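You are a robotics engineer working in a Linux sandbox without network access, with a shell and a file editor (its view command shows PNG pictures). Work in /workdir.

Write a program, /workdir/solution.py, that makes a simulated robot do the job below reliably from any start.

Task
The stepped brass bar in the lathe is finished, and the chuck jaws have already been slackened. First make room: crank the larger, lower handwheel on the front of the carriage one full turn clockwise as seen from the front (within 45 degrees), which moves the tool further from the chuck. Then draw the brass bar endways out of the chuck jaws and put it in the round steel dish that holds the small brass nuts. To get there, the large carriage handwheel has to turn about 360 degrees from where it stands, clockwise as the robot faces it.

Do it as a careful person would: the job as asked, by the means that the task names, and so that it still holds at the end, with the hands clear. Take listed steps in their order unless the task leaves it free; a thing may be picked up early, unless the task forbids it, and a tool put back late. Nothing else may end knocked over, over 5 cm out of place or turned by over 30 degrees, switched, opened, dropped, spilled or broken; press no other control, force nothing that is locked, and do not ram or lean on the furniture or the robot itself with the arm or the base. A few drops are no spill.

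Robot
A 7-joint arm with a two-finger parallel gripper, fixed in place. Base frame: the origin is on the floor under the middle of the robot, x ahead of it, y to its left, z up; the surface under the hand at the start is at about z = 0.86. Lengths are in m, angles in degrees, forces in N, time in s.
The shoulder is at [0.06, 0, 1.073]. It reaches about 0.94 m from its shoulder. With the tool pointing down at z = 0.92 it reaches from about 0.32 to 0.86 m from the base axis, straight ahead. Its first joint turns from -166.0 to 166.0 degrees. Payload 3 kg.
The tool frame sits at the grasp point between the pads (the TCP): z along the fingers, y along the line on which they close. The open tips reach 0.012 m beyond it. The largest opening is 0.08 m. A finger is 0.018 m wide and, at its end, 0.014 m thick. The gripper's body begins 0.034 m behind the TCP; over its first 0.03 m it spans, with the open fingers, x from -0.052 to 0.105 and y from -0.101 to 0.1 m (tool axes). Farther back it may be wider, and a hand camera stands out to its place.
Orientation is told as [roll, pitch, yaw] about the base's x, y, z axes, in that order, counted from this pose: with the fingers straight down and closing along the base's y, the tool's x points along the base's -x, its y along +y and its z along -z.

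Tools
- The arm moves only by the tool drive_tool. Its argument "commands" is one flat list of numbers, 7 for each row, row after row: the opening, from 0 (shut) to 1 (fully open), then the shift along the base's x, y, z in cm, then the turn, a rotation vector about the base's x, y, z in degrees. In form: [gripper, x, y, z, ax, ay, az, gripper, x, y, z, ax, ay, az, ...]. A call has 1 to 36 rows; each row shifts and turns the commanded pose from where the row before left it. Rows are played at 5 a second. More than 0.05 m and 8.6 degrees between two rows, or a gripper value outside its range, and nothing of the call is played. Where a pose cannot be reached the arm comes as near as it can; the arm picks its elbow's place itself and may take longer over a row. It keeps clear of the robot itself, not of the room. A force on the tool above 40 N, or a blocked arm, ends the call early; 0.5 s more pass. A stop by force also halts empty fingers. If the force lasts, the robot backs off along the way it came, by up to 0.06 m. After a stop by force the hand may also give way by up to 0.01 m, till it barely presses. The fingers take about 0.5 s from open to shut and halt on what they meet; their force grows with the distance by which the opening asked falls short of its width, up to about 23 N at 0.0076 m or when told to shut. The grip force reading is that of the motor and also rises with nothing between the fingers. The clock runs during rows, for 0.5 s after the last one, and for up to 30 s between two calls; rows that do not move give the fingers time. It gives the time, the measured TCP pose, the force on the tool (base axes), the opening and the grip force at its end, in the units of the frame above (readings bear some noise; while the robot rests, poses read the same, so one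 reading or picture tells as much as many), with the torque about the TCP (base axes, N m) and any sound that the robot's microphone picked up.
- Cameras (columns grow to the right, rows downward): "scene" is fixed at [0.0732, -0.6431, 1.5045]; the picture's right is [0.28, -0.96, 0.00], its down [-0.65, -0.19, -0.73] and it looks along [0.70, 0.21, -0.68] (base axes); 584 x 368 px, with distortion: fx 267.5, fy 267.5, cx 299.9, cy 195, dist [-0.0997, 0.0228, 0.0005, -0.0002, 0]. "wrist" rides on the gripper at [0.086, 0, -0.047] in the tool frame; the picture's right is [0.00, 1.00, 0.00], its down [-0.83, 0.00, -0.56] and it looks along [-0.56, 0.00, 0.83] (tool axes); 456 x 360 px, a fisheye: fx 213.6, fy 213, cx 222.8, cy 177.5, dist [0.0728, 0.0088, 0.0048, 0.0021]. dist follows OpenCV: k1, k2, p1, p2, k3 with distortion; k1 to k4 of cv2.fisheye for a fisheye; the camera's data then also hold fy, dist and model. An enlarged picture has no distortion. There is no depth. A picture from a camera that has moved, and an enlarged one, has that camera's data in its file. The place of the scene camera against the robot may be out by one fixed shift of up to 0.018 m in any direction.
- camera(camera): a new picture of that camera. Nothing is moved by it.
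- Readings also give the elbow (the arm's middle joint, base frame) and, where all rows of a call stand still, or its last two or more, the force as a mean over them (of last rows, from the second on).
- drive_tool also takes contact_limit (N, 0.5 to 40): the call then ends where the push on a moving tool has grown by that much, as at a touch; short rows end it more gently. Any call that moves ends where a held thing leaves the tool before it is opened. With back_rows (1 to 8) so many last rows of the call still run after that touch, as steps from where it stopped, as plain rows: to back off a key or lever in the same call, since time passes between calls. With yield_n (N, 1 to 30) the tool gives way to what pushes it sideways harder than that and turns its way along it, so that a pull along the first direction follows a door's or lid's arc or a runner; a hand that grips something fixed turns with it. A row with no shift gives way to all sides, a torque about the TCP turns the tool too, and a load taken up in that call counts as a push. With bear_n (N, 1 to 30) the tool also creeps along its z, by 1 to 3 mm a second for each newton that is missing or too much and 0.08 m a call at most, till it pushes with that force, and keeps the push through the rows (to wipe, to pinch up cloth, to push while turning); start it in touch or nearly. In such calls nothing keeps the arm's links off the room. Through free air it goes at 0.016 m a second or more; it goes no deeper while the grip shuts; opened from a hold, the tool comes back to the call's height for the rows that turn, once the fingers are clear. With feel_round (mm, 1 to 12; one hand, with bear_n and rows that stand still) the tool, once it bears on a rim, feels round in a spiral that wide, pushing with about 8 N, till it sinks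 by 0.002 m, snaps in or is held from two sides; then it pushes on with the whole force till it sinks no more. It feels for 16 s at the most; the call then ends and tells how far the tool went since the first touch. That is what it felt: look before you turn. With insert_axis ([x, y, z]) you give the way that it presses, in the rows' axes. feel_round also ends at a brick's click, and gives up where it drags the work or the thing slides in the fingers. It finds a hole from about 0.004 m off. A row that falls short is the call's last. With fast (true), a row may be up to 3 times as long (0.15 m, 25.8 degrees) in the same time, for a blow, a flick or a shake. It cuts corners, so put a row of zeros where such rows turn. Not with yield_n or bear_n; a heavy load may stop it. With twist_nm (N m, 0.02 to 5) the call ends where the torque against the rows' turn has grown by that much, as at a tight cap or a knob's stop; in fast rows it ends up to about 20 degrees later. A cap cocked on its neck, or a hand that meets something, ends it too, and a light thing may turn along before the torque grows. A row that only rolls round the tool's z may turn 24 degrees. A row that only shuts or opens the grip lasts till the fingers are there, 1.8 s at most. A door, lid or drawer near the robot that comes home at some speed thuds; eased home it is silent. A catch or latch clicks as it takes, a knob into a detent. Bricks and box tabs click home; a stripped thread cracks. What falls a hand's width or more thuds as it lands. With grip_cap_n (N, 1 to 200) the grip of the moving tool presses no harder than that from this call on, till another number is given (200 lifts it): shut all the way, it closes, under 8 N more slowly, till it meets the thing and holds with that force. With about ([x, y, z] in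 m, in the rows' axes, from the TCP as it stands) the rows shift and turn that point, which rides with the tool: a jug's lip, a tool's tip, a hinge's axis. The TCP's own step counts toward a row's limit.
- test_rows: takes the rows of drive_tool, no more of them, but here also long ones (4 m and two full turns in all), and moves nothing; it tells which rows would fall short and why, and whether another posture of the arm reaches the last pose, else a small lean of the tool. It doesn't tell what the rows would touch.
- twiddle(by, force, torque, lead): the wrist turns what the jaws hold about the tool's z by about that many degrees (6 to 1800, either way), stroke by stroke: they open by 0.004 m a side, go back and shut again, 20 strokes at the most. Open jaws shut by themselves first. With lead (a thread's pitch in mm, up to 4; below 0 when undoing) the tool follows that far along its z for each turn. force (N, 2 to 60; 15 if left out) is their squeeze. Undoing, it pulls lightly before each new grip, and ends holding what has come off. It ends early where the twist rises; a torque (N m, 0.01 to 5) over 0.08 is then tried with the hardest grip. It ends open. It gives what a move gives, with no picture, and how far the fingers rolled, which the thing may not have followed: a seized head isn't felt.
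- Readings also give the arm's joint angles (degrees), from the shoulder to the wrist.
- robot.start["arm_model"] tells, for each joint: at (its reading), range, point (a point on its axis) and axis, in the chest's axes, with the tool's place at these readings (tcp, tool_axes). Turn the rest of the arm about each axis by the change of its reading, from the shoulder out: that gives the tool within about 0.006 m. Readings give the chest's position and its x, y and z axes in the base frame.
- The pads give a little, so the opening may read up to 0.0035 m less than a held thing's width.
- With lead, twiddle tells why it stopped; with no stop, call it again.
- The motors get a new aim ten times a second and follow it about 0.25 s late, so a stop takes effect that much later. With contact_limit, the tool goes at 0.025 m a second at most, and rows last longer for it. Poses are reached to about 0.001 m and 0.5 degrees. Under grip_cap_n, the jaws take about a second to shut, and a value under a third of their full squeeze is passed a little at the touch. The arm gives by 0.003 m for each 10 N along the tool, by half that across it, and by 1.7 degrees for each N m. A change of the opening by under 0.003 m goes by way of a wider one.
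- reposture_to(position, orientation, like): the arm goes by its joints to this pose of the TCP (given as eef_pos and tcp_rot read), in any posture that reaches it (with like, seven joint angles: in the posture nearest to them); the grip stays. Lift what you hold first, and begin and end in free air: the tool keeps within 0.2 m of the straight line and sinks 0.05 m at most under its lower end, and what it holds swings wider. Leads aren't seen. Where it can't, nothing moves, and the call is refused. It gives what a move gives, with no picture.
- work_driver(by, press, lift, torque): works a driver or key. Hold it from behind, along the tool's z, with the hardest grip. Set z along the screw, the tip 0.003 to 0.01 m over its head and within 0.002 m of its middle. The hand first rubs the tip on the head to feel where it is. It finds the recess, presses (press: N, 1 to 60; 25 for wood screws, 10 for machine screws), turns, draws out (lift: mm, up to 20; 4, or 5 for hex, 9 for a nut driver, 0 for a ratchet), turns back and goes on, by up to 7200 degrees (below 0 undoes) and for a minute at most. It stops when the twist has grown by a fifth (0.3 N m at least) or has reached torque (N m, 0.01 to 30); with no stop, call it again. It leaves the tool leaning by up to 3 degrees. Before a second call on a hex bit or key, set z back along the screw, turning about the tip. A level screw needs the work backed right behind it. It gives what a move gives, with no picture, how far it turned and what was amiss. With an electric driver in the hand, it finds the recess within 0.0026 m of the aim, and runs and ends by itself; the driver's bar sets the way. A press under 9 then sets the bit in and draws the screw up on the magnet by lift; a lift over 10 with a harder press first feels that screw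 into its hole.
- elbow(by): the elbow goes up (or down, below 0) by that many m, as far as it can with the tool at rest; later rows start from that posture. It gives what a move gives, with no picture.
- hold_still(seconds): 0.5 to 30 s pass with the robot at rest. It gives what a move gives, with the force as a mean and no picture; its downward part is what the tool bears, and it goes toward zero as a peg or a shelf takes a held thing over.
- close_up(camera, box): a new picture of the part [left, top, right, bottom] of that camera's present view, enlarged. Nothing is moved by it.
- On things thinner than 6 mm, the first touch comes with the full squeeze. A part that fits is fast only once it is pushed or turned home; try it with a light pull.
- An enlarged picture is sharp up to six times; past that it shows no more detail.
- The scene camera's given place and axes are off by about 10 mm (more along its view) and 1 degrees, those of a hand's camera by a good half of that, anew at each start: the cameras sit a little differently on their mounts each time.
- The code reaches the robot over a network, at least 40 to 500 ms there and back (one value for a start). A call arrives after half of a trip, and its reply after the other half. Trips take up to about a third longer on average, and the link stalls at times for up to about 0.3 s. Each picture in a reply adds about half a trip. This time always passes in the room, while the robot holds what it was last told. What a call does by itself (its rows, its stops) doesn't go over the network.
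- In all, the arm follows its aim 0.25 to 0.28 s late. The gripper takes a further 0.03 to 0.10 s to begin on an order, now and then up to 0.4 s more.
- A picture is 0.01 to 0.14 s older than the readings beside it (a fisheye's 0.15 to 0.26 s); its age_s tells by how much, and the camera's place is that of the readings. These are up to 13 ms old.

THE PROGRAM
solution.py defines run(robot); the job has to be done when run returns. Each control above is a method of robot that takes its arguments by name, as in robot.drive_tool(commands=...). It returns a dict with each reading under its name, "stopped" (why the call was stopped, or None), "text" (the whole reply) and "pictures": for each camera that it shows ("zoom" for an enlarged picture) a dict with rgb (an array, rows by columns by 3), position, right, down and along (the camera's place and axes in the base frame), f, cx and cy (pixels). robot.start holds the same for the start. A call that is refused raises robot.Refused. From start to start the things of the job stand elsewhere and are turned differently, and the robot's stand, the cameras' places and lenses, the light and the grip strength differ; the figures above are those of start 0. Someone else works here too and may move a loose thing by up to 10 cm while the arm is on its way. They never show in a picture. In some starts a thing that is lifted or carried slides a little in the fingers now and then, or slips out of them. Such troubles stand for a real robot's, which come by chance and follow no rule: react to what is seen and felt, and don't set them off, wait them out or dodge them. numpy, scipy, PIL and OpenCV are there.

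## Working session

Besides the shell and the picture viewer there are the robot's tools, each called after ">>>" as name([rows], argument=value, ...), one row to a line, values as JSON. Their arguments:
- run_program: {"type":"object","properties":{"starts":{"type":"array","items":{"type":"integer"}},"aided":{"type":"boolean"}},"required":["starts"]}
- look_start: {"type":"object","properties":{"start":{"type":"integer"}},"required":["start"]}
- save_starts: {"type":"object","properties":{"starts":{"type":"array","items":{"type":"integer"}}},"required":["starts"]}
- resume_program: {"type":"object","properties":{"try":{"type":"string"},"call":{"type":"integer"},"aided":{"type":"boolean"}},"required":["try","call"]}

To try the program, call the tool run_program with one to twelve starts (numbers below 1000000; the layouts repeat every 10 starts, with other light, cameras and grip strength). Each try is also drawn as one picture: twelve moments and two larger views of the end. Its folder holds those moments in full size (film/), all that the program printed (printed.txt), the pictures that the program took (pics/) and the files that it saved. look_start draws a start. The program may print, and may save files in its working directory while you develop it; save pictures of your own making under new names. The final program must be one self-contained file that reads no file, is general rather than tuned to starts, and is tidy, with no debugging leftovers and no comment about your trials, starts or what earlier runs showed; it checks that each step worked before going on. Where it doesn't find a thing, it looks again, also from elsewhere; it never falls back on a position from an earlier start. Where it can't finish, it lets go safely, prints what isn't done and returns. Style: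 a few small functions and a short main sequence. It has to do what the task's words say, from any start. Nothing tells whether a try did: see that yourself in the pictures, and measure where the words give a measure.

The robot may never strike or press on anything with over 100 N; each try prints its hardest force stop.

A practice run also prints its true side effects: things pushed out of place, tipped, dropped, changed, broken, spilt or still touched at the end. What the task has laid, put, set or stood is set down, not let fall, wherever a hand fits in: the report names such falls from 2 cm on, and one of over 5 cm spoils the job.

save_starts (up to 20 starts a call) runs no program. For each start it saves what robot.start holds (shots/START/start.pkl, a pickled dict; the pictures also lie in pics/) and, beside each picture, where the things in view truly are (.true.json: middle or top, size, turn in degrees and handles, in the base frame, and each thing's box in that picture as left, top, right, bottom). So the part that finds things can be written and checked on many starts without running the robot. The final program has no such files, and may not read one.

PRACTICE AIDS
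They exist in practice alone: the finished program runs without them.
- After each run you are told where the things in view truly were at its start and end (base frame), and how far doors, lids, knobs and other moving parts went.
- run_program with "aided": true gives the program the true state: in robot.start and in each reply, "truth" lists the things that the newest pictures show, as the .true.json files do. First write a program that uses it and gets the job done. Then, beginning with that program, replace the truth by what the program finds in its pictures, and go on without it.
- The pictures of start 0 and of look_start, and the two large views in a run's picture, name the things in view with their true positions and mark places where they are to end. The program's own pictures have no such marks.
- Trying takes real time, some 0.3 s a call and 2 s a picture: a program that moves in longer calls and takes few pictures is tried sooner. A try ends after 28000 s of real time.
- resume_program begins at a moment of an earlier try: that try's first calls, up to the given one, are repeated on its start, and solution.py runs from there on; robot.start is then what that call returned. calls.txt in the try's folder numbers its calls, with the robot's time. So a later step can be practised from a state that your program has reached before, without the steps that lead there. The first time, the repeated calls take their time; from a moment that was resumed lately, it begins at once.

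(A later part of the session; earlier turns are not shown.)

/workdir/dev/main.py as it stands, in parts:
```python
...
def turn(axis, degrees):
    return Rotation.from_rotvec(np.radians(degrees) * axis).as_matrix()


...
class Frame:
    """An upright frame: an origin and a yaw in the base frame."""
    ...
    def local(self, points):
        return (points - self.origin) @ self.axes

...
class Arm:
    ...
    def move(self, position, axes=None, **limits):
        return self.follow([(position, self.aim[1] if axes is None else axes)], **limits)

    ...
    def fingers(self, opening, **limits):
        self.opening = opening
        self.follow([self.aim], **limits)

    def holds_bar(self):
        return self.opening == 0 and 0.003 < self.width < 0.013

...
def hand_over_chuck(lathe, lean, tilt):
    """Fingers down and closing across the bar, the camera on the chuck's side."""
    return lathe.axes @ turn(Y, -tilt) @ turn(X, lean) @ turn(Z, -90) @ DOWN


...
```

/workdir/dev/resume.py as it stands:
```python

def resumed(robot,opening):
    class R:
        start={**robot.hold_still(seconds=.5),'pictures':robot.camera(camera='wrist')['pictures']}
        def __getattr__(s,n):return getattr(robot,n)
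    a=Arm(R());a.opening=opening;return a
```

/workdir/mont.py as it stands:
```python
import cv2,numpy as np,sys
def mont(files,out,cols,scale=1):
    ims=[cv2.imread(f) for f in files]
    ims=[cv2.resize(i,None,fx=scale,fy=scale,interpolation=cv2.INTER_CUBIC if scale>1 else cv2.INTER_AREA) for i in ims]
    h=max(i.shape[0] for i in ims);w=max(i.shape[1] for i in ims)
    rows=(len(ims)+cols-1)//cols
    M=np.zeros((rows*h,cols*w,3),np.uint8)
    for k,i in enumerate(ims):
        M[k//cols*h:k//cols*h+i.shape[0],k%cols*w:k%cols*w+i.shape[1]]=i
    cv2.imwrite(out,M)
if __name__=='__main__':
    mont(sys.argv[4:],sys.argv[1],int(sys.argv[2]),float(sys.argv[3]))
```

>>> run_program(starts=[15152,69,58614,7752], aided=true)

```text
start 15152: the program ran to its end; ended at 175 s after 100 calls; force stops 0; side effects: brass blank is still touched; picture: runs/042_start15152/film.png
truly, at the start (base frame, m): large carriage handwheel middle [0.64, 0.231, 0.92], turned to 1890.0 degrees (shut 0.0, open 360.0); stepped brass bar middle [0.592, 0.483, 1.051], turned 45.0 degrees; steel parts dish middle [0.296, 0.218, 0.881], turned -35.0 degrees; tool post lever middle [0.673, 0.278, 1.101], turned to 0.0 degrees (shut 0.0, open 90.0); chuck jaw middle [0.574, 0.469, 1.045], slid to 0.0008 (shut -0.001, open 0.009); direction switch middle [0.394, 0.486, 0.985], turned to 45.0 degrees (shut -45.0, open 45.0); chuck jaw middle [0.594, 0.488, 1.075], slid to 0.0008 (shut -0.001, open 0.009); swarf-covered tool holder middle [0.67, 0.335, 1.073], turned -45.0 degrees; lathe chuck middle [0.564, 0.511, 1.052], turned to -0.0 degrees (shut 0.0, open 360.0); black rubber mat middle [0.47, 0.613, 1.127], turned -45.0 degrees; cross slide handwheel middle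 [0.626, 0.197, 0.998], turned to 0.0 degrees (shut 0.0, open 360.0); speed dial middle [0.34, 0.541, 0.987], turned to 40.0 degrees (shut -120.0, open 120.0); red stop button middle [0.392, 0.488, 0.932], slid to -0.0 (shut 0.0, open 0.005); top slide middle [0.703, 0.282, 1.038], slid to -0.0 (shut -0.008, open 0.03); spare union nut middle [0.316, 0.233, 0.878], turned -12.0 degrees; spare union nut middle [0.317, 0.203, 0.878], turned -35.0 degrees
truly, at the end (base frame, m): large carriage handwheel middle [0.654, 0.217, 0.92], turned to 2250.8 degrees (shut 0.0, open 360.0); stepped brass bar middle [0.649, 0.426, 1.051], turned 41.0 degrees; steel parts dish middle [0.296, 0.218, 0.881], turned -35.0 degrees; chuck jaw middle [0.594, 0.488, 1.075], slid to 0.0008 (shut -0.001, open 0.009); chuck jaw middle [0.574, 0.469, 1.045], slid to 0.0008 (shut -0.001, open 0.009); chuck jaw middle [0.602, 0.497, 1.036], slid to 0.0008 (shut -0.001, open 0.009); swarf-covered tool holder middle [0.684, 0.321, 1.073], turned -45.0 degrees; lathe chuck middle [0.564, 0.511, 1.052], turned to -0.0 degrees (shut 0.0, open 360.0); tool post lever middle [0.688, 0.264, 1.101], turned to 0.0 degrees (shut 0.0, open 90.0); top slide middle [0.718, 0.267, 1.038], slid to -0.0 (shut -0.008, open 0.03); cross slide middle [0.733, 0.272, 1.004], slid to 0.0 (shut -0.02, open 0.012); lathe carriage middle [0.76, 0.285, 0.967], slid to 0.125 (shut -0.024, open 0.13); cross slide handwheel middle [0.64, 0.183, 0.998], turned to 0.2 degrees (shut 0.0, open 360.0); tailstock quill middle [0.832, 0.243, 1.052], slid to 0.0 (shut 0.0, open 0.036); small top slide handwheel middle [0.796, 0.189, 1.033], turned to 0.0 degrees (shut 0.0, open 360.0); red stop button middle [0.392, 0.488, 0.932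], slid to -0.0 (shut 0.0, open 0.005)
truly, parts that move: large carriage handwheel turns from 0 (shut) to 360 (open) degrees: 1890 at the start, 1888.6 to 2250.8 on the way, 2250.8 at the end; tool post lever turns from 0 (shut) to 90 (open) degrees: 0 at the start, 0 to 0 on the way, 0 at the end; chuck jaw slides from -1 (shut) to 9 (open) mm: 0.8 at the start, 0.8 to 0.8 on the way, 0.8 at the end; direction switch turns from -45 (shut) to 45 (open) degrees: 45 at the start, 45 to 45 on the way, 45 at the end; lathe chuck turns from 0 (shut) to 360 (open) degrees: -0 at the start, -0 to -0 on the way, -0 at the end; cross slide handwheel turns from 0 (shut) to 360 (open) degrees: 0 at the start, 0 to 0.2 on the way, 0.2 at the end; speed dial turns from -120 (shut) to 120 (open) degrees: 40 at the start, 40 to 40 on the way, 40 at the end; red stop button slides from 0 (shut) to 5 (open) mm: -0 at the start, -0 to -0 on the way, -0 at the end
160.6 [120.8, 184.7, 1055.2] w 0.022 F [-0.5, 0.6, -0.1] [0.02, -0.01, 0.03]
161.9 [122.0, 184.0, 1056.8] w 0.0072 F [4.1, -0.4, 1.1] [0.03, 0.01, -0.09]
163.0 [122.6, 184.1, 1055.3] w 0.0072 F [-1.0, -1.4, 1.3] [0.01, 0.01, 0.0]
165.1 [122.8, 158.4, 1055.8] w 0.0072 F [-0.1, -0.2, -0.3] [-0.04, 0.0, 0.01]
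166.4 [122.8, 158.6, 1055.9] w 0.0223 F [1.3, -0.0, -0.7] [0.04, -0.02, 0.01]
168.3 [121.5, 183.5, 1056.3] w 0.0223 F [-0.4, 0.1, -0.2] [0.01, -0.01, 0.03]
169.7 [122.2, 183.0, 1056.8] w 0.0079 F [4.3, -1.3, -0.5] [-0.01, -0.01, -0.09]
170.9 [122.5, 183.3, 1056.9] w 0.0079 F [-2.1, -1.9, 1.1] [-0.02, 0.01, 0.04]
174.1 [122.7, 127.0, 1058.6] w 0.0079 F [0.2, 0.5, -0.5] [-0.01, 0.02, -0.04]
([125, 131, 1050], 95, 41.0)

start 69: the program ran to its end; ended at 150 s after 100 calls; force stops 0; side effects: brass blank is still touched; picture: runs/042_start69/film.png
truly, at the start (base frame, m): large carriage handwheel middle [0.373, -0.64, 0.92], turned to 1890.0 degrees (shut 0.0, open 360.0); stepped brass bar middle [0.624, -0.591, 1.051], turned -45.0 degrees; steel parts dish middle [0.519, -0.172, 0.881], turned 12.0 degrees; cross slide handwheel middle [0.338, -0.626, 0.998], turned to 0.0 degrees (shut 0.0, open 360.0); tool post lever middle [0.419, -0.673, 1.101], turned to 0.0 degrees (shut 0.0, open 90.0); swarf-covered tool holder middle [0.476, -0.67, 1.073], turned -135.0 degrees; top slide middle [0.423, -0.703, 1.038], slid to -0.0 (shut -0.008, open 0.03); feed lever middle [0.313, -0.704, 0.93], turned to 0.0 degrees (shut 0.0, open 50.0); cross slide middle [0.428, -0.719, 1.004], slid to 0.0 (shut -0.02, open 0.012); small top slide handwheel middle [0.344, -0.782, 1.033], turned to 0.0 degrees (shut 0.0, open 360.0); chuck jaw middle [0.61, -0.574, 1.045], slid to 0.0008 (shut -0.001, open 0.009)
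truly, at the end (base frame, m): large carriage handwheel middle [0.359, -0.654, 0.92], turned to 2251.3 degrees (shut 0.0, open 360.0); stepped brass bar middle [0.565, -0.65, 1.05], turned 127.0 degrees; steel parts dish middle [0.519, -0.172, 0.881], turned 12.0 degrees; chuck jaw middle [0.63, -0.594, 1.075], slid to 0.0008 (shut -0.001, open 0.009); chuck jaw middle [0.61, -0.574, 1.045], slid to 0.0008 (shut -0.001, open 0.009); swarf-covered tool holder middle [0.462, -0.684, 1.073], turned -135.0 degrees; lathe chuck middle [0.652, -0.563, 1.052], turned to -0.0 degrees (shut 0.0, open 360.0); tool post lever middle [0.405, -0.687, 1.101], turned to 0.0 degrees (shut 0.0, open 90.0); top slide middle [0.409, -0.717, 1.038], slid to -0.0 (shut -0.008, open 0.03); cross slide middle [0.414, -0.733, 1.004], slid to 0.0 (shut -0.02, open 0.012); lathe carriage middle [0.426, -0.76, 0.967], slid to 0.1251 (shut -0.024, open 0.13); cross slide handwheel middle [0.324, -0.64, 0.998], turned to 0.2 degrees (shut 0.0, open 360.0); tailstock quill middle [0.385, -0.832, 1.052], slid to 0.0 (shut 0.0, open 0.036); black rubber mat middle [0.755, -0.47, 1.127], turned -135.0 degrees; direction switch middle [0.628, -0.394, 0.985], turned to 45.0 degrees (shut -45.0, open 45.0); small top slide handwheel middle [0.33, -0.796, 1.033], turned to 0.0 degrees (shut 0.0, open 360.0)
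truly, parts that move: large carriage handwheel turns from 0 (shut) to 360 (open) degrees: 1890 at the start, 1887 to 2251.3 on the way, 2251.3 at the end; cross slide handwheel turns from 0 (shut) to 360 (open) degrees: 0 at the start, 0 to 0.2 on the way, 0.2 at the end; tool post lever turns from 0 (shut) to 90 (open) degrees: 0 at the start, 0 to 0 on the way, 0 at the end; top slide slides from -8 (shut) to 30 (open) mm: -0 at the start, -0 to -0 on the way, -0 at the end; feed lever turns from 0 (shut) to 50 (open) degrees: 0 at the start, 0 to 0.1 on the way, 0.1 at the end; cross slide slides from -20 (shut) to 12 (open) mm: 0 at the start, 0 to 0 on the way, 0 at the end; small top slide handwheel turns from 0 (shut) to 360 (open) degrees: 0 at the start, 0 to 0 on the way, 0 at the end; chuck jaw slides from -1 (shut) to 9 (open) mm: 0.8 at the start, 0.8 to 0.8 on the way, 0.8 at the end
138.0 [123.3, 184.0, 1054.2] w 0.0228 F [-0.4, 0.1, -0.2] [0.01, 0.01, -0.01]
139.1 [123.3, 184.0, 1054.1] w 0.0066 F [-0.7, -0.3, 1.3] [-0.01, 0.01, -0.02]
139.9 [123.3, 184.0, 1054.2] w 0.0066 F [-0.7, -0.3, -0.4] [-0.03, 0.01, 0.0]
141.6 [123.3, 157.6, 1055.1] w 0.0066 F [0.1, -0.3, -1.0] [-0.03, 0.01, 0.02]
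142.7 [123.3, 157.8, 1054.7] w 0.0217 F [0.1, -0.4, 0.6] [0.02, -0.01, 0.0]
144.4 [123.8, 183.0, 1056.0] w 0.0217 F [-0.4, 1.2, -0.2] [0.01, 0.03, 0.04]
145.5 [123.6, 182.8, 1055.7] w 0.0068 F [-2.0, -1.0, -0.3] [-0.01, 0.02, 0.03]
146.3 [123.3, 183.8, 1055.7] w 0.0068 F [0.1, -0.1, -0.4] [-0.01, -0.01, -0.03]
149.3 [122.0, 126.4, 1055.4] w 0.0068 F [-0.1, 0.1, 0.5] [0.02, 0.02, -0.01]
([123, 129, 1050], 93, 127.0)

start 58614: the program ran to its end; ended at 160 s after 100 calls; force stops 0; side effects: brass blank is still touched; picture: runs/042_start58614/film.png
truly, at the start (base frame, m): large carriage handwheel middle [0.569, 0.302, 0.92], turned to 1890.0 degrees (shut 0.0, open 360.0); steel parts dish middle [0.243, 0.255, 0.881], turned -143.0 degrees; direction switch middle [0.323, 0.557, 0.985], turned to 45.0 degrees (shut -45.0, open 45.0); speed dial middle [0.269, 0.611, 0.987], turned to 40.0 degrees (shut -120.0, open 120.0); black rubber mat middle [0.4, 0.684, 1.127], turned -45.0 degrees; spare union nut middle [0.25, 0.28, 0.878], turned -74.0 degrees; spare union nut middle [0.221, 0.27, 0.878], turned -51.0 degrees; chuck jaw middle [0.504, 0.539, 1.045], slid to 0.0008 (shut -0.001, open 0.009); red stop button middle [0.321, 0.559, 0.932], slid to -0.0 (shut 0.0, open 0.005); spare union nut middle [0.269, 0.256, 0.878], turned -97.0 degrees; spare union nut middle [0.222, 0.24, 0.878], turned -143.0 degrees; chuck jaw middle [0.523, 0.559, 1.075], slid to 0.0008 (shut -0.001, open 0.009); lathe chuck middle [0.493, 0.581, 1.052], turned to -0.0 degrees (shut 0.0, open 360.0); spare union nut middle [0.251, 0.231, 0.878], turned -120.0 degrees; tool post lever middle [0.603, 0.349, 1.101], turned to 0.0 degrees (shut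 0.0, open 90.0); green start button middle [0.266, 0.616, 0.932], slid to -0.0 (shut 0.0, open 0.005)
truly, at the end (base frame, m): large carriage handwheel middle [0.584, 0.288, 0.92], turned to 2251.9 degrees (shut 0.0, open 360.0); stepped brass bar middle [0.58, 0.493, 1.05], turned 33.0 degrees; steel parts dish middle [0.243, 0.255, 0.881], turned -143.0 degrees; chuck jaw middle [0.523, 0.559, 1.075], slid to 0.0008 (shut -0.001, open 0.009); chuck jaw middle [0.504, 0.539, 1.045], slid to 0.0008 (shut -0.001, open 0.009); chuck jaw middle [0.532, 0.567, 1.036], slid to 0.0008 (shut -0.001, open 0.009); swarf-covered tool holder middle [0.613, 0.391, 1.073], turned -45.0 degrees; lathe chuck middle [0.493, 0.581, 1.052], turned to 0.0 degrees (shut 0.0, open 360.0); tool post lever middle [0.617, 0.334, 1.101], turned to 0.0 degrees (shut 0.0, open 90.0); top slide middle [0.647, 0.338, 1.038], slid to -0.0 (shut -0.008, open 0.03); cross slide middle [0.662, 0.343, 1.004], slid to 0.0 (shut -0.02, open 0.012); lathe carriage middle [0.689, 0.355, 0.967], slid to 0.1251 (shut -0.024, open 0.13); cross slide handwheel middle [0.57, 0.253, 0.998], turned to 0.2 degrees (shut 0.0, open 360.0); tailstock quill middle [0.761, 0.314, 1.052], slid to 0.0 (shut 0.0, open 0.036); black rubber mat middle [0.4, 0.684, 1.127], turned -45.0 degrees; direction switch middle [0.323, 0.557, 0.985], turned to 45.0 degrees (shut -45.0, open 45.0)
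truly, parts that move: large carriage handwheel turns from 0 (shut) to 360 (open) degrees: 1890 at the start, 1889.4 to 2251.9 on the way, 2251.9 at the end; direction switch turns from -45 (shut) to 45 (open) degrees: 45 at the start, 45 to 45 on the way, 45 at the end; speed dial turns from -120 (shut) to 120 (open) degrees: 40 at the start, 40 to 40 on the way, 40 at the end; chuck jaw slides from -1 (shut) to 9 (open) mm: 0.8 at the start, 0.8 to 0.8 on the way, 0.8 at the end; red stop button slides from 0 (shut) to 5 (open) mm: -0 at the start, -0 to -0 on the way, -0 at the end; lathe chuck turns from 0 (shut) to 360 (open) degrees: -0 at the start, -0 to -0 on the way, 0 at the end; tool post lever turns from 0 (shut) to 90 (open) degrees: 0 at the start, 0 to 0 on the way, 0 at the end; green start button slides from 0 (shut) to 5 (open) mm: -0 at the start, -0 to -0 on the way, -0 at the end
145.7 [122.8, 185.4, 1055.7] w 0.023 F [1.1, 0.4, -0.8] [-0.01, 0.03, 0.0]
146.8 [122.2, 185.4, 1055.5] w 0.0071 F [1.3, 0.7, -0.6] [-0.03, -0.04, -0.01]
147.8 [122.2, 185.4, 1055.4] w 0.0071 F [-0.1, 0.3, 0.0] [0.04, -0.01, -0.04]
149.6 [122.0, 160.5, 1055.0] w 0.0071 F [-0.7, 0.6, -0.3] [-0.02, 0.04, 0.03]
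150.7 [122.1, 160.8, 1054.9] w 0.0224 F [-0.4, -0.3, 0.2] [-0.0, 0.01, 0.01]
152.5 [121.8, 186.3, 1054.9] w 0.0224 F [0.6, -0.2, 0.7] [0.0, -0.03, 0.0]
153.7 [121.6, 186.1, 1054.6] w 0.0073 F [-1.3, -0.1, -0.2] [-0.01, 0.01, 0.03]
155.4 [121.6, 186.1, 1054.8] w 0.0073 F [-0.6, 0.2, -1.8] [-0.17, -0.01, 0.05]
159.2 [119.9, 127.0, 1055.8] w 0.0073 F [0.1, -0.6, 0.1] [0.0, 0.0, 0.01]
([122, 127, 1050], 94, 33.0)

start 7752: the program ran to its end; ended at 149 s after 100 calls; force stops 0; side effects: brass blank is still touched; picture: runs/042_start7752/film.png
truly, at the start (base frame, m): large carriage handwheel middle [0.64, 0.231, 0.92], turned to 1890.0 degrees (shut 0.0, open 360.0); stepped brass bar middle [0.592, 0.483, 1.051], turned 45.0 degrees; steel parts dish middle [0.296, 0.218, 0.881], turned -35.0 degrees; direction switch middle [0.394, 0.486, 0.985], turned to 45.0 degrees (shut -45.0, open 45.0); speed dial middle [0.34, 0.541, 0.987], turned to 40.0 degrees (shut -120.0, open 120.0); black rubber mat middle [0.47, 0.613, 1.127], turned -45.0 degrees; red stop button middle [0.392, 0.488, 0.932], slid to -0.0 (shut 0.0, open 0.005); green start button middle [0.336, 0.546, 0.932], slid to -0.0 (shut 0.0, open 0.005); spare union nut middle [0.287, 0.242, 0.878], turned 11.0 degrees; chuck jaw middle [0.574, 0.469, 1.045], slid to 0.0008 (shut -0.001, open 0.009); spare union nut middle [0.316, 0.233, 0.878], turned -12.0 degrees; lathe chuck middle [0.564, 0.511, 1.052], turned to -0.0 degrees (shut 0.0, open 360.0); spare union nut middle [0.27, 0.217, 0.878], turned 34.0 degrees; chuck jaw middle [0.594, 0.488, 1.075], slid to 0.0008 (shut -0.001, open 0.009); spare union nut middle [0.317, 0.203, 0.878], turned -35.0 degrees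; spare union nut middle [0.288, 0.193, 0.878], turned 57.0 degrees
truly, at the end (base frame, m): large carriage handwheel middle [0.654, 0.217, 0.92], turned to 2252.2 degrees (shut 0.0, open 360.0); stepped brass bar middle [0.651, 0.424, 1.049], turned 32.0 degrees; steel parts dish middle [0.296, 0.218, 0.881], turned -35.0 degrees; chuck jaw middle [0.594, 0.488, 1.075], slid to 0.0008 (shut -0.001, open 0.009); chuck jaw middle [0.574, 0.469, 1.045], slid to 0.0008 (shut -0.001, open 0.009); chuck jaw middle [0.602, 0.497, 1.036], slid to 0.0008 (shut -0.001, open 0.009); swarf-covered tool holder middle [0.684, 0.321, 1.073], turned -45.0 degrees; lathe chuck middle [0.564, 0.511, 1.052], turned to -0.0 degrees (shut 0.0, open 360.0); tool post lever middle [0.688, 0.264, 1.101], turned to 0.0 degrees (shut 0.0, open 90.0); top slide middle [0.718, 0.267, 1.038], slid to -0.0 (shut -0.008, open 0.03); cross slide middle [0.733, 0.272, 1.004], slid to 0.0 (shut -0.02, open 0.012); lathe carriage middle [0.76, 0.285, 0.967], slid to 0.1251 (shut -0.024, open 0.13); cross slide handwheel middle [0.64, 0.183, 0.998], turned to 0.2 degrees (shut 0.0, open 360.0); black rubber mat middle [0.47, 0.613, 1.127], turned -45.0 degrees; direction switch middle [0.394, 0.486, 0.985], turned to 45.0 degrees (shut -45.0, open 45.0); red stop button middle [0.392, 0.488, 0.932], slid to -0.0 (shut 0.0, open 0.005)
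truly, parts that move: large carriage handwheel turns from 0 (shut) to 360 (open) degrees: 1890 at the start, 1890 to 2252.2 on the way, 2252.2 at the end; direction switch turns from -45 (shut) to 45 (open) degrees: 45 at the start, 45 to 45 on the way, 45 at the end; speed dial turns from -120 (shut) to 120 (open) degrees: 40 at the start, 40 to 40 on the way, 40 at the end; red stop button slides from 0 (shut) to 5 (open) mm: -0 at the start, -0 to -0 on the way, -0 at the end; green start button slides from 0 (shut) to 5 (open) mm: -0 at the start, -0 to -0 on the way, -0 at the end; chuck jaw slides from -1 (shut) to 9 (open) mm: 0.8 at the start, 0.8 to 0.8 on the way, 0.8 at the end; lathe chuck turns from 0 (shut) to 360 (open) degrees: -0 at the start, -0 to -0 on the way, -0 at the end; tool post lever turns from 0 (shut) to 90 (open) degrees: 0 at the start, 0 to 0 on the way, 0 at the end
136.7 [121.1, 187.3, 1055.1] w 0.0236 F [0.2, -0.5, 0.3] [-0.01, -0.01, 0.0]
137.8 [121.4, 187.1, 1055.2] w 0.0074 F [1.0, -0.1, 0.4] [-0.02, -0.02, 0.03]
138.6 [121.6, 187.1, 1055.2] w 0.0074 F [0.1, -0.8, 0.2] [-0.03, -0.0, 0.01]
140.3 [121.7, 160.3, 1055.4] w 0.0074 F [0.5, 0.4, 0.2] [0.01, -0.02, -0.03]
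141.4 [121.8, 160.4, 1055.5] w 0.0223 F [-0.5, 0.6, -0.2] [0.0, 0.0, 0.0]
143.2 [121.7, 186.6, 1056.1] w 0.0223 F [-0.9, 0.4, 0.1] [0.01, 0.02, -0.01]
144.4 [121.8, 186.4, 1055.7] w 0.0075 F [0.6, -0.5, -0.6] [0.01, -0.02, 0.01]
145.3 [121.7, 186.3, 1055.7] w 0.0075 F [0.2, 0.5, -0.8] [-0.03, 0.01, 0.02]
148.3 [121.6, 129.2, 1055.1] w 0.0075 F [-0.5, 0.8, 0.1] [0.04, 0.01, -0.01]
([124, 129, 1049], 95, 32.0)
```

```bash
cd /workdir; tail -12 runs/042_start15152/calls.txt; cat > dev/e24.py <<'E'
def run(robot):
    arm=resumed(robot,.022)
    L=Frame([.654,.245,0],45);rng=np.random.default_rng(SEED)
    def bar():
        b=[x for x in robot.camera(camera='wrist').get('truth',[]) if 'stepped' in x['name']]
        return (np.round(1000*L.local(np.array(b[0]['centre']))).astype(int).tolist(),b[0]['tilt'],b[0]['yaw']) if b else None
    rd=arm.read
    def r(reply,resync=False):
        ok=rd(reply,resync)
        if reply.get('stopped'):print('  ',reply['stopped'],np.round(1000*L.local(arm.position),1).tolist(),'w',arm.width,'F',np.round(arm.force@L.axes,1).tolist(),bar())
        return ok
    arm.read=r
    axes=hand_over_chuck(L,10,16)
    for k in range(40):
        g=L(np.array([.1225,.185,1.0557])+rng.normal(0,1,3)*[.001,.0012,.0007])
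        arm.fingers(.022);arm.move(g,axes,contact_limit=5);arm.fingers(0,grip_cap_n=200)
        give=np.clip(0.0004*arm.force@arm.axes[:,1],-.002,.002)*arm.axes[:,1];g=g+give;arm.move(g)
        w=arm.width
        ok=arm.move(g+L.axes@[0,-.02,0],contact_limit=8)
        print(k,ok,w,end='; ')
        if not ok:
            for j in range(3):
                if arm.move(g+L.axes@[0,-.02,0],contact_limit=20):break
        if not arm.move(g,contact_limit=20):print('back stopped')
        if not arm.holds_bar():break
    print(bar())
SEED=1
E
cat dev/main.py dev/resume.py dev/e24.py > solution.py
```

```text
89 156.2 s drive_tool
90 157.6 s drive_tool
91 160.6 s drive_tool
92 161.9 s drive_tool
93 163.0 s drive_tool
94 165.1 s drive_tool
95 166.4 s drive_tool
96 168.3 s drive_tool
97 169.7 s drive_tool
98 170.9 s drive_tool
99 174.1 s drive_tool
100 174.6 s camera
```

>>> resume_program(try="042_start15152", call=96, aided=true)

```text
start 15152: the program ran to its end; ended at 195 s after 24 calls; force stops 0; side effects: none; picture: runs/043_start15152/film.png
truly, at the start (base frame, m): large carriage handwheel middle [0.64, 0.231, 0.92], turned to 1890.0 degrees (shut 0.0, open 360.0); stepped brass bar middle [0.592, 0.483, 1.051], turned 45.0 degrees; steel parts dish middle [0.296, 0.218, 0.881], turned -35.0 degrees; tool post lever middle [0.673, 0.278, 1.101], turned to 0.0 degrees (shut 0.0, open 90.0); chuck jaw middle [0.574, 0.469, 1.045], slid to 0.0008 (shut -0.001, open 0.009); direction switch middle [0.394, 0.486, 0.985], turned to 45.0 degrees (shut -45.0, open 45.0); chuck jaw middle [0.594, 0.488, 1.075], slid to 0.0008 (shut -0.001, open 0.009); swarf-covered tool holder middle [0.67, 0.335, 1.073], turned -45.0 degrees;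 lathe chuck middle [0.564, 0.511, 1.052], turned to -0.0 degrees (shut 0.0, open 360.0); black rubber mat middle [0.47, 0.613, 1.127], turned -45.0 degrees; cross slide handwheel middle [0.626, 0.197, 0.998], turned to 0.0 degrees (shut 0.0, open 360.0); speed dial middle [0.34, 0.541, 0.987], turned to 40.0 degrees (shut -120.0, open 120.0); red stop button middle [0.392, 0.488, 0.932], slid to -0.0 (shut 0.0, open 0.005); top slide middle [0.703, 0.282, 1.038], slid to -0.0 (shut -0.008, open 0.03); spare union nut middle [0.316, 0.233, 0.878], turned -12.0 degrees; spare union nut middle [0.317, 0.203, 0.878], turned -35.0 degrees
truly, at the end (base frame, m): large carriage handwheel middle [0.654, 0.217, 0.92], turned to 2251.4 degrees (shut 0.0, open 360.0); stepped brass bar middle [0.618, 0.325, 0.866], turned -90.0 degrees; steel parts dish middle [0.296, 0.218, 0.881], turned -35.0 degrees; lathe chuck middle [0.564, 0.511, 1.052], turned to 0.0 degrees (shut 0.0, open 360.0); swarf-covered tool holder middle [0.684, 0.321, 1.073], turned -45.0 degrees; black rubber mat middle [0.47, 0.613, 1.127], turned -45.0 degrees; tool post lever middle [0.688, 0.264, 1.101], turned to 0.0 degrees (shut 0.0, open 90.0); top slide middle [0.718, 0.267, 1.038], slid to -0.0 (shut -0.008, open 0.03); direction switch middle [0.394, 0.486, 0.985], turned to 45.0 degrees (shut -45.0, open 45.0); cross slide middle [0.733, 0.272, 1.004], slid to 0.0 (shut -0.02, open 0.012); lathe carriage middle [0.76, 0.285, 0.967], slid to 0.1251 (shut -0.024, open 0.13); red stop button middle [0.392, 0.488, 0.932], slid to -0.0 (shut 0.0, open 0.005); cross slide handwheel middle [0.64, 0.183, 0.998], turned to 0.2 degrees (shut 0.0, open 360.0); tailstock quill middle [0.832, 0.243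, 1.052], slid to 0.0 (shut 0.0, open 0.036); small top slide handwheel middle [0.796, 0.189, 1.033], turned to 0.0 degrees (shut 0.0, open 360.0); feed lever middle [0.718, 0.158, 0.93], turned to 0.1 degrees (shut 0.0, open 50.0)
truly, parts that move: large carriage handwheel turns from 0 (shut) to 360 (open) degrees: 1890 at the start, 1889.2 to 2251.4 on the way, 2251.4 at the end; tool post lever turns from 0 (shut) to 90 (open) degrees: 0 at the start, 0 to 0 on the way, 0 at the end; chuck jaw slides from -1 (shut) to 9 (open) mm: 0.8 at the start, 0.8 to 0.8 on the way, 0.8 at the end; direction switch turns from -45 (shut) to 45 (open) degrees: 45 at the start, 45 to 45 on the way, 45 at the end; lathe chuck turns from 0 (shut) to 360 (open) degrees: -0 at the start, -0 to -0 on the way, 0 at the end; cross slide handwheel turns from 0 (shut) to 360 (open) degrees: 0 at the start, 0 to 0.2 on the way, 0.2 at the end; speed dial turns from -120 (shut) to 120 (open) degrees: 40 at the start, 40 to 40 on the way, 40 at the end; red stop button slides from 0 (shut) to 5 (open) mm: -0 at the start, -0 to -0 on the way, -0 at the end
0 True 0.0073;    stopped in row 1: the force on the tool changed by as much as was asked; the commanded pose now lies on the row's line, as far along as the tool got [122.6, 181.6, 1054.5] w 0.0078 F [0.8, -0.2, 0.0] ([125, 172, 1047], 98, 56.0)
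1 False 0.0078;    stopped in row 1: the force on the tool changed by as much as was asked; the commanded pose now lies on the row's line, as far along as the tool got [119.1, 172.1, 1056.3] w 0.0079 F [-0.2, -1.1, -0.3] ([121, 158, 1050], 90, 46.0)
back stopped
2 True 0.0001; ([31, 82, 866], 90, -90.0)
```

```bash
cd /workdir; ls runs/040_start8341/pics runs/040_start3033/pics | tr '\n' ' '; python3 mont.py /tmp/m.png 3 1 runs/040_start15152/pics/106_zoom.png runs/040_start15152/pics/110_zoom.png runs/041_start15152/pics/129_zoom.png $(ls runs/040_start8341/pics/*zoom.png | tail -2) $(ls runs/040_start3033/pics/*zoom.png | tail -1); python3 -c "
from PIL import Image; print(Image.open('/tmp/m.png').size)"
```

```text
runs/040_start3033/pics: 000_scene.json 000_scene.png 000_wrist.json 000_wrist.png 005_zoom.json 005_zoom.png 008_zoom.json 008_zoom.png 012_zoom.json 012_zoom.png 015_zoom.json 015_zoom.png 022_zoom.json 022_zoom.png 026_zoom.json 026_zoom.png 094_zoom.json 094_zoom.png 098_zoom.json 098_zoom.png 105_zoom.json 105_zoom.png 109_zoom.json 109_zoom.png 127_wrist.json 127_wrist.png 131_zoom.json 131_zoom.png 135_zoom.json 135_zoom.png 147_wrist.json 147_wrist.png 150_zoom.json 150_zoom.png  runs/040_start8341/pics: 000_scene.json 000_scene.png 000_wrist.json 000_wrist.png 004_zoom.json 004_zoom.png 008_zoom.json 008_zoom.png 012_zoom.json 012_zoom.png 015_zoom.json 015_zoom.png 022_zoom.json 022_zoom.png 025_zoom.json 025_zoom.png 094_zoom.json 094_zoom.png 098_zoom.json 098_zoom.png 105_zoom.json 105_zoom.png 109_zoom.json 109_zoom.png 127_wrist.json 127_wrist.png 131_zoom.json 131_zoom.png 135_zoom.json 135_zoom.png 147_wrist.json 147_wrist.png 150_zoom.json 150_zoom.png (1368, 912)
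```

View /tmp/m.png

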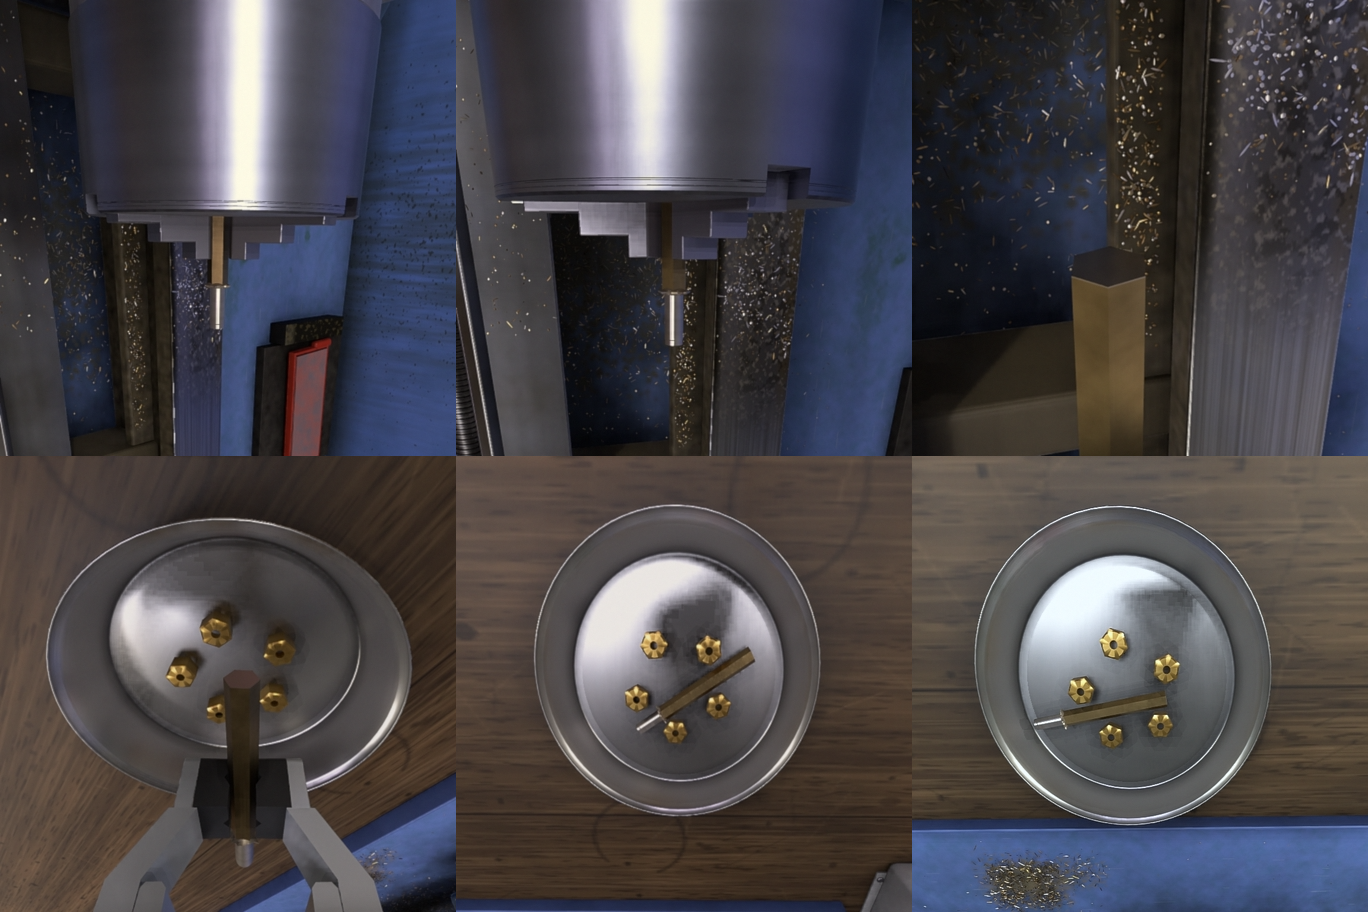

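```bash
cd /workdir; cat > dev/e24.py <<'E'
def run(robot):
    arm=resumed(robot,.022)
    L=Frame(*LATHE);rng=np.random.default_rng(SEED)
    def bar():
        b=[x for x in robot.camera(camera='wrist').get('truth',[]) if 'stepped' in x['name']]
        return (np.round(1000*L.local(np.array(b[0]['centre']))).astype(int).tolist(),b[0]['tilt'],b[0]['yaw']) if b else None
    def state():return np.round(1000*L.local(arm.position),1).tolist(),'w',arm.width,'F',np.round(arm.force@L.axes,1).tolist(),bar()
    axes=hand_over_chuck(L,10,16)
    for k in range(N):
        g=L(np.array([.1222,.185,1.0557])+rng.normal(0,1,3)*[.001,.0012,.0007])
        arm.fingers(.022);arm.move(g,axes,contact_limit=5);arm.fingers(0,grip_cap_n=200)
        give=np.clip(0.0004*arm.force@arm.axes[:,1],-.002,.002)*arm.axes[:,1];g=g+give;arm.move(g)
        s0=state()
        goal=g+L.axes@[0,-.016,0]
        ok=arm.move(goal,contact_limit=6)
        print(k,*s0,ok)
        if not ok:
            print('    stop6',*state())
            for j in range(3):
                if arm.move(goal,contact_limit=20):break
                print('    stop20',*state())
        # level and push back
        b=bar();c=L(np.array(b[0])/1000);R=L.axes@turn(X,-(b[1]-90))@L.axes.T
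        c2=L([.124,b[0][1]/1000,1.0512]);c2=c+L.axes@(L.local(c2)-L.local(c))*1
        arm.move(c2+R@(arm.aim[0]-c),R@arm.aim[1])
        okb=arm.move(arm.aim[0]+L.axes@[0,.1868-b[0][1]/1000,0],contact_limit=6)
        if not okb:
            print('    back stopped',*state())
            if bar()[0][1]<180:break
        if not arm.holds_bar():break
    print(bar())
SEED=1;N=14;LATHE=([.654,.245,0],45)
E
cat dev/main.py dev/resume.py dev/e24.py > solution.py
```

```text
(no output)
```

>>> resume_program(try="042_start15152", call=96, aided=true)

```text
start 15152: the program crashed; ended at 175 s after 11 calls; force stops 0; side effects: brass blank is still touched; picture: runs/044_start15152/film.png
truly, at the start (base frame, m): large carriage handwheel middle [0.64, 0.231, 0.92], turned to 1890.0 degrees (shut 0.0, open 360.0); stepped brass bar middle [0.592, 0.483, 1.051], turned 45.0 degrees; steel parts dish middle [0.296, 0.218, 0.881], turned -35.0 degrees; tool post lever middle [0.673, 0.278, 1.101], turned to 0.0 degrees (shut 0.0, open 90.0); chuck jaw middle [0.574, 0.469, 1.045], slid to 0.0008 (shut -0.001, open 0.009); direction switch middle [0.394, 0.486, 0.985], turned to 45.0 degrees (shut -45.0, open 45.0); chuck jaw middle [0.594, 0.488, 1.075], slid to 0.0008 (shut -0.001, open 0.009); swarf-covered tool holder middle [0.67, 0.335, 1.073], turned -45.0 degrees; lathe chuck middle [0.564, 0.511, 1.052], turned to -0.0 degrees (shut 0.0, open 360.0); black rubber mat middle [0.47, 0.613, 1.127], turned -45.0 degrees; cross slide handwheel middle [0.626, 0.197, 0.998], turned to 0.0 degrees (shut 0.0, open 360.0); speed dial middle [0.34, 0.541, 0.987], turned to 40.0 degrees (shut -120.0, open 120.0); red stop button middle [0.392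, 0.488, 0.932], slid to -0.0 (shut 0.0, open 0.005); top slide middle [0.703, 0.282, 1.038], slid to -0.0 (shut -0.008, open 0.03); spare union nut middle [0.316, 0.233, 0.878], turned -12.0 degrees; spare union nut middle [0.317, 0.203, 0.878], turned -35.0 degrees
truly, at the end (base frame, m): large carriage handwheel middle [0.654, 0.217, 0.92], turned to 2251.4 degrees (shut 0.0, open 360.0); stepped brass bar middle [0.625, 0.453, 1.048], turned 45.0 degrees; steel parts dish middle [0.296, 0.218, 0.881], turned -35.0 degrees; lathe chuck middle [0.564, 0.511, 1.052], turned to 0.0 degrees (shut 0.0, open 360.0); swarf-covered tool holder middle [0.684, 0.321, 1.073], turned -45.0 degrees; tool post lever middle [0.688, 0.264, 1.101], turned to 0.0 degrees (shut 0.0, open 90.0); top slide middle [0.718, 0.267, 1.038], slid to -0.0 (shut -0.008, open 0.03); cross slide middle [0.733, 0.272, 1.004], slid to 0.0 (shut -0.02, open 0.012); lathe carriage middle [0.76, 0.285, 0.967], slid to 0.1251 (shut -0.024, open 0.13); direction switch middle [0.394, 0.486, 0.985], turned to 45.0 degrees (shut -45.0, open 45.0); red stop button middle [0.392, 0.488, 0.932], slid to -0.0 (shut 0.0, open 0.005); cross slide handwheel middle [0.64, 0.183, 0.998], turned to 0.2 degrees (shut 0.0, open 360.0); tailstock quill middle [0.832, 0.243, 1.052], slid to 0.0 (shut 0.0, open 0.036); small top slide handwheel middle [0.796, 0.189, 1.033], turned to 0.0 degrees (shut 0.0, open 360.0); feed lever middle [0.718, 0.158, 0.93], turned to 0.1 degrees (shut 0.0, open 50.0); black square steel bar middle [0.883, 0.647, 0.873], turned -45.0 degrees
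truly, parts that move: large carriage handwheel turns from 0 (shut) to 360 (open) degrees: 1890 at the start, 1890 to 2251.4 on the way, 2251.4 at the end; tool post lever turns from 0 (shut) to 90 (open) degrees: 0 at the start, 0 to 0 on the way, 0 at the end; chuck jaw slides from -1 (shut) to 9 (open) mm: 0.8 at the start, 0.8 to 0.8 on the way, 0.8 at the end; direction switch turns from -45 (shut) to 45 (open) degrees: 45 at the start, 45 to 45 on the way, 45 at the end; lathe chuck turns from 0 (shut) to 360 (open) degrees: -0 at the start, -0 to -0 on the way, 0 at the end; cross slide handwheel turns from 0 (shut) to 360 (open) degrees: 0 at the start, 0 to 0.2 on the way, 0.2 at the end; speed dial turns from -120 (shut) to 120 (open) degrees: 40 at the start, 40 to 40 on the way, 40 at the end; red stop button slides from 0 (shut) to 5 (open) mm: -0 at the start, -0 to -0 on the way, -0 at the end
0 [122.6, 187.9, 1055.9] w 0.0073 F [-0.9, 0.4, 1.7] None False
    stop6 [122.5, 187.2, 1055.4] w 0.0073 F [0.6, -0.6, 1.1] None
Traceback (most recent call last):
  File "solution.py", line 729, in run
    b=bar();c=L(np.array(b[0])/1000);R=L.axes@turn(X,-(b[1]-90))@L.axes.T
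                         ~^^^
TypeError: 'NoneType' object is not subscriptable
```

```bash
cd /workdir; cat > dev/e24.py <<'E'
def run(robot):
    arm=resumed(robot,.022)
    L=Frame(*LATHE);rng=np.random.default_rng(SEED)
    def bar():
        for c in ('wrist','scene'):
            b=[x for x in robot.camera(camera=c).get('truth',[]) if 'stepped' in x['name']]
            if b:return (np.round(1000*L.local(np.array(b[0]['centre']))).astype(int).tolist(),b[0]['tilt'],b[0]['yaw'])
    def state():return np.round(1000*L.local(arm.position),1).tolist(),'w',arm.width,'F',np.round(arm.force@L.axes,1).tolist()
    axes=hand_over_chuck(L,10,16)
    for k in range(N):
        g=L(np.array([.1222,.185,1.0557])+rng.normal(0,1,3)*[.001,.0012,.0007])
        arm.fingers(.022);arm.move(g,axes,contact_limit=5);arm.fingers(0,grip_cap_n=200)
        give=np.clip(0.0004*arm.force@arm.axes[:,1],-.002,.002)*arm.axes[:,1];g=g+give;arm.move(g)
        print(k,*state())
        F=[]
        for d in range(1,9):
            arm.move(g+L.axes@[0,-.001*d,0]);F.append(np.r_[arm.force@L.axes,1000*(L.local(g)-L.local(arm.position))[1]])
        for row in np.array(F).T:print('    ',np.round(row).astype(int))
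        print('   ',bar())
        if not arm.move(g,contact_limit=15):print('    back stopped',*state(),bar())
        if not arm.holds_bar():break
SEED=1;N=8;LATHE=([.654,.245,0],45)
E
cat dev/main.py dev/resume.py dev/e24.py > solution.py
```

```text
(no output)
```

>>> resume_program(try="042_start15152", call=96, aided=true)

```text
start 15152: the program ran to its end; ended at 300 s after 115 calls; force stops 0; side effects: brass blank is still touched; picture: runs/045_start15152/film.png
truly, at the start (base frame, m): large carriage handwheel middle [0.64, 0.231, 0.92], turned to 1890.0 degrees (shut 0.0, open 360.0); stepped brass bar middle [0.592, 0.483, 1.051], turned 45.0 degrees; steel parts dish middle [0.296, 0.218, 0.881], turned -35.0 degrees; tool post lever middle [0.673, 0.278, 1.101], turned to 0.0 degrees (shut 0.0, open 90.0); chuck jaw middle [0.574, 0.469, 1.045], slid to 0.0008 (shut -0.001, open 0.009); direction switch middle [0.394, 0.486, 0.985], turned to 45.0 degrees (shut -45.0, open 45.0); chuck jaw middle [0.594, 0.488, 1.075], slid to 0.0008 (shut -0.001, open 0.009); swarf-covered tool holder middle [0.67, 0.335, 1.073], turned -45.0 degrees; lathe chuck middle [0.564, 0.511, 1.052], turned to -0.0 degrees (shut 0.0, open 360.0); black rubber mat middle [0.47, 0.613, 1.127], turned -45.0 degrees; cross slide handwheel middle [0.626, 0.197, 0.998], turned to 0.0 degrees (shut 0.0, open 360.0); speed dial middle [0.34, 0.541, 0.987], turned to 40.0 degrees (shut -120.0, open 120.0); red stop button middle [0.392, 0.488, 0.932], slid to -0.0 (shut 0.0, open 0.005); top slide middle [0.703, 0.282, 1.038], slid to -0.0 (shut -0.008, open 0.03); spare union nut middle [0.316, 0.233, 0.878], turned -12.0 degrees; spare union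 nut middle [0.317, 0.203, 0.878], turned -35.0 degrees
truly, at the end (base frame, m): large carriage handwheel middle [0.654, 0.217, 0.92], turned to 2251.4 degrees (shut 0.0, open 360.0); stepped brass bar middle [0.614, 0.462, 1.047], turned 56.0 degrees; steel parts dish middle [0.296, 0.218, 0.881], turned -35.0 degrees; lathe chuck middle [0.564, 0.511, 1.052], turned to -0.1 degrees (shut 0.0, open 360.0); swarf-covered tool holder middle [0.684, 0.321, 1.073], turned -45.0 degrees; black rubber mat middle [0.47, 0.613, 1.127], turned -45.0 degrees; tool post lever middle [0.688, 0.264, 1.101], turned to 0.0 degrees (shut 0.0, open 90.0); direction switch middle [0.394, 0.486, 0.985], turned to 45.0 degrees (shut -45.0, open 45.0); top slide middle [0.718, 0.267, 1.038], slid to -0.0 (shut -0.008, open 0.03); cross slide middle [0.733, 0.272, 1.004], slid to 0.0 (shut -0.02, open 0.012); red stop button middle [0.392, 0.488, 0.932], slid to -0.0 (shut 0.0, open 0.005); lathe carriage middle [0.76, 0.285, 0.967], slid to 0.1251 (shut -0.024, open 0.13); cross slide handwheel middle [0.64, 0.183, 0.998], turned to 0.2 degrees (shut 0.0, open 360.0); tailstock quill middle [0.832, 0.243, 1.052], slid to 0.0 (shut 0.0, open 0.036); small top slide handwheel middle [0.796, 0.189, 1.033], turned to 0.0 degrees (shut 0.0, open 360.0); feed lever middle [0.718, 0.158, 0.93], turned to 0.1 degrees (shut 0.0, open 50.0)
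truly, parts that move: large carriage handwheel turns from 0 (shut) to 360 (open) degrees: 1890 at the start, 1890 to 2251.4 on the way, 2251.4 at the end; tool post lever turns from 0 (shut) to 90 (open) degrees: 0 at the start, 0 to 0 on the way, 0 at the end; chuck jaw slides from -1 (shut) to 9 (open) mm: 0.8 at the start, 0.8 to 0.8 on the way, 0.8 at the end; direction switch turns from -45 (shut) to 45 (open) degrees: 45 at the start, 45 to 45 on the way, 45 at the end; lathe chuck turns from 0 (shut) to 360 (open) degrees: -0 at the start, -0.1 to 0.2 on the way, -0.1 at the end; cross slide handwheel turns from 0 (shut) to 360 (open) degrees: 0 at the start, 0 to 0.2 on the way, 0.2 at the end; speed dial turns from -120 (shut) to 120 (open) degrees: 40 at the start, 40 to 40 on the way, 40 at the end; red stop button slides from 0 (shut) to 5 (open) mm: -0 at the start, -0 to -0 on the way, -0 at the end
0 [122.6, 187.9, 1055.9] w 0.0073 F [-0.8, 0.3, 1.7]
     [-4 -5 -7 -6 -3 -5 -1  2]
     [ 1  3  4  7  8 11 11 13]
     [3 5 3 3 6 4 3 2]
     [-2 -2 -2 -2 -2 -2 -2 -2]
    ([124, 177, 1047], 97, 45.0)
1 [122.4, 187.5, 1055.3] w 0.0074 F [1.3, -1.5, 0.3]
     [-1 -1 -1 -2  0 -3  0 -2]
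     [0 0 0 1 0 0 0 1]
     [0 0 2 1 2 3 0 1]
     [-1 -1  0  2  2  4  5  7]
    ([124, 175, 1047], 97, 45.0)
2 [122.5, 187.7, 1054.9] w 0.0078 F [1.6, -0.6, 0.7]
     [ 4 -1  0  1  1  1  3  1]
     [1 0 1 0 0 0 0 0]
     [1 1 0 0 2 1 0 0]
     [-1  0  0  2  3  4  4  5]
    ([124, 174, 1047], 97, 46.0)
3 [123.0, 187.7, 1054.6] w 0.0075 F [-0.6, 0.1, 0.5]
     [-2 -2 -4 -4  1  0  0 -1]
     [ 4  5  7  7  1  0 -1  0]
     [ 1 -1  0  1  0  0  1  0]
     [-3 -3 -3 -3  3  3  4  5]
    ([125, 173, 1048], 98, 45.0)
4 [122.6, 186.8, 1054.1] w 0.0077 F [-0.2, 0.2, -1.1]
     [-1  0 -1  0  0  0  2  0]
     [ 0  0  0  1  0 -1  0  0]
     [-1 -1  0  0  0  0  0  1]
     [-1  0  0  2  2  3  4  5]
    ([125, 173, 1046], 99, 46.0)
5 [123.2, 188.0, 1054.8] w 0.0077 F [-0.3, -0.6, 1.9]
     [-1  0  2 -1  0  0  2  1]
     [ 2  4  5  9  9 10 11 13]
     [2 2 1 2 3 3 2 3]
     [-3 -3 -3 -3 -3 -3 -3 -3]
    ([125, 182, 1047], 99, 47.0)
6 [122.6, 187.4, 1054.5] w 0.0073 F [-0.1, -3.5, 2.1]
     [ 0  0  0 -1  1  0  0  1]
     [ 0  0  1 -1  0  0  0  1]
     [0 1 0 1 0 1 0 0]
     [-2 -2  1  2  3  4  4  5]
    ([126, 174, 1046], 100, 46.0)
7 [122.6, 189.9, 1055.0] w 0.0077 F [-0.8, -1.3, 0.9]
     [ 1 -1  0  0 -1  0 -1  1]
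     [0 0 0 0 0 1 0 1]
     [ 0  0  1 -1  0 -1  0  0]
     [-3 -1  0  1  2  3  3  5]
    ([124, 174, 1047], 100, 56.0)
```

```bash
cd /workdir
cat > dev/e25.py <<'E'
def run(robot):
    arm=resumed(robot,.022)
    L=Frame(*LATHE);rng=np.random.default_rng(SEED)
    def bar():
        for c in ('wrist','scene'):
            b=[x for x in robot.camera(camera=c).get('truth',[]) if 'stepped' in x['name']]
            if b:return (np.round(1000*L.local(np.array(b[0]['centre']))).astype(int).tolist(),b[0]['tilt'],b[0]['yaw'])
    def state():return np.round(1000*L.local(arm.position),1).tolist(),'w',arm.width,'F',np.round(arm.force@L.axes,1).tolist()
    for k in range(N):
        g=L(np.array([.1222,.185,1.0557])+rng.normal(0,1,3)*[.001,.0012,.0007])
        arm.fingers(.022);arm.move(g,hand_over_chuck(L,10+D,16),contact_limit=5);arm.fingers(0,grip_cap_n=200)
        def give():
            d=np.clip(0.0004*arm.force@arm.axes[:,1],-.002,.002)*arm.axes[:,1];arm.move(arm.aim[0]+d);return d
        g=g+give()
        old=None
        if k%2:
            old=arm.move(g+L.axes@[0,-.007,0],contact_limit=6)
            arm.move(g,contact_limit=10)
        g=g+UP*Z
        arm.move(g,hand_over_chuck(L,10,16));s=state()
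        ok=arm.move(g+L.axes@[0,-.016,0],contact_limit=4)
        print(k,'old',old,'new',ok,*s,bar())
        if not ok:
            print('    ',*state(),arm.move(g+L.axes@[0,-.016,0],contact_limit=15))
        if not arm.move(g,contact_limit=6):
            print('    back stopped',*state(),bar())
            if not arm.move(g-.001*Z,contact_limit=6):break
        if not arm.holds_bar():break
SEED=1;N=24;LATHE=([.654,.245,0],45);D=5;UP=.0012
E
cat dev/main.py dev/resume.py dev/e25.py > solution.py
```

```text
(no output)
```

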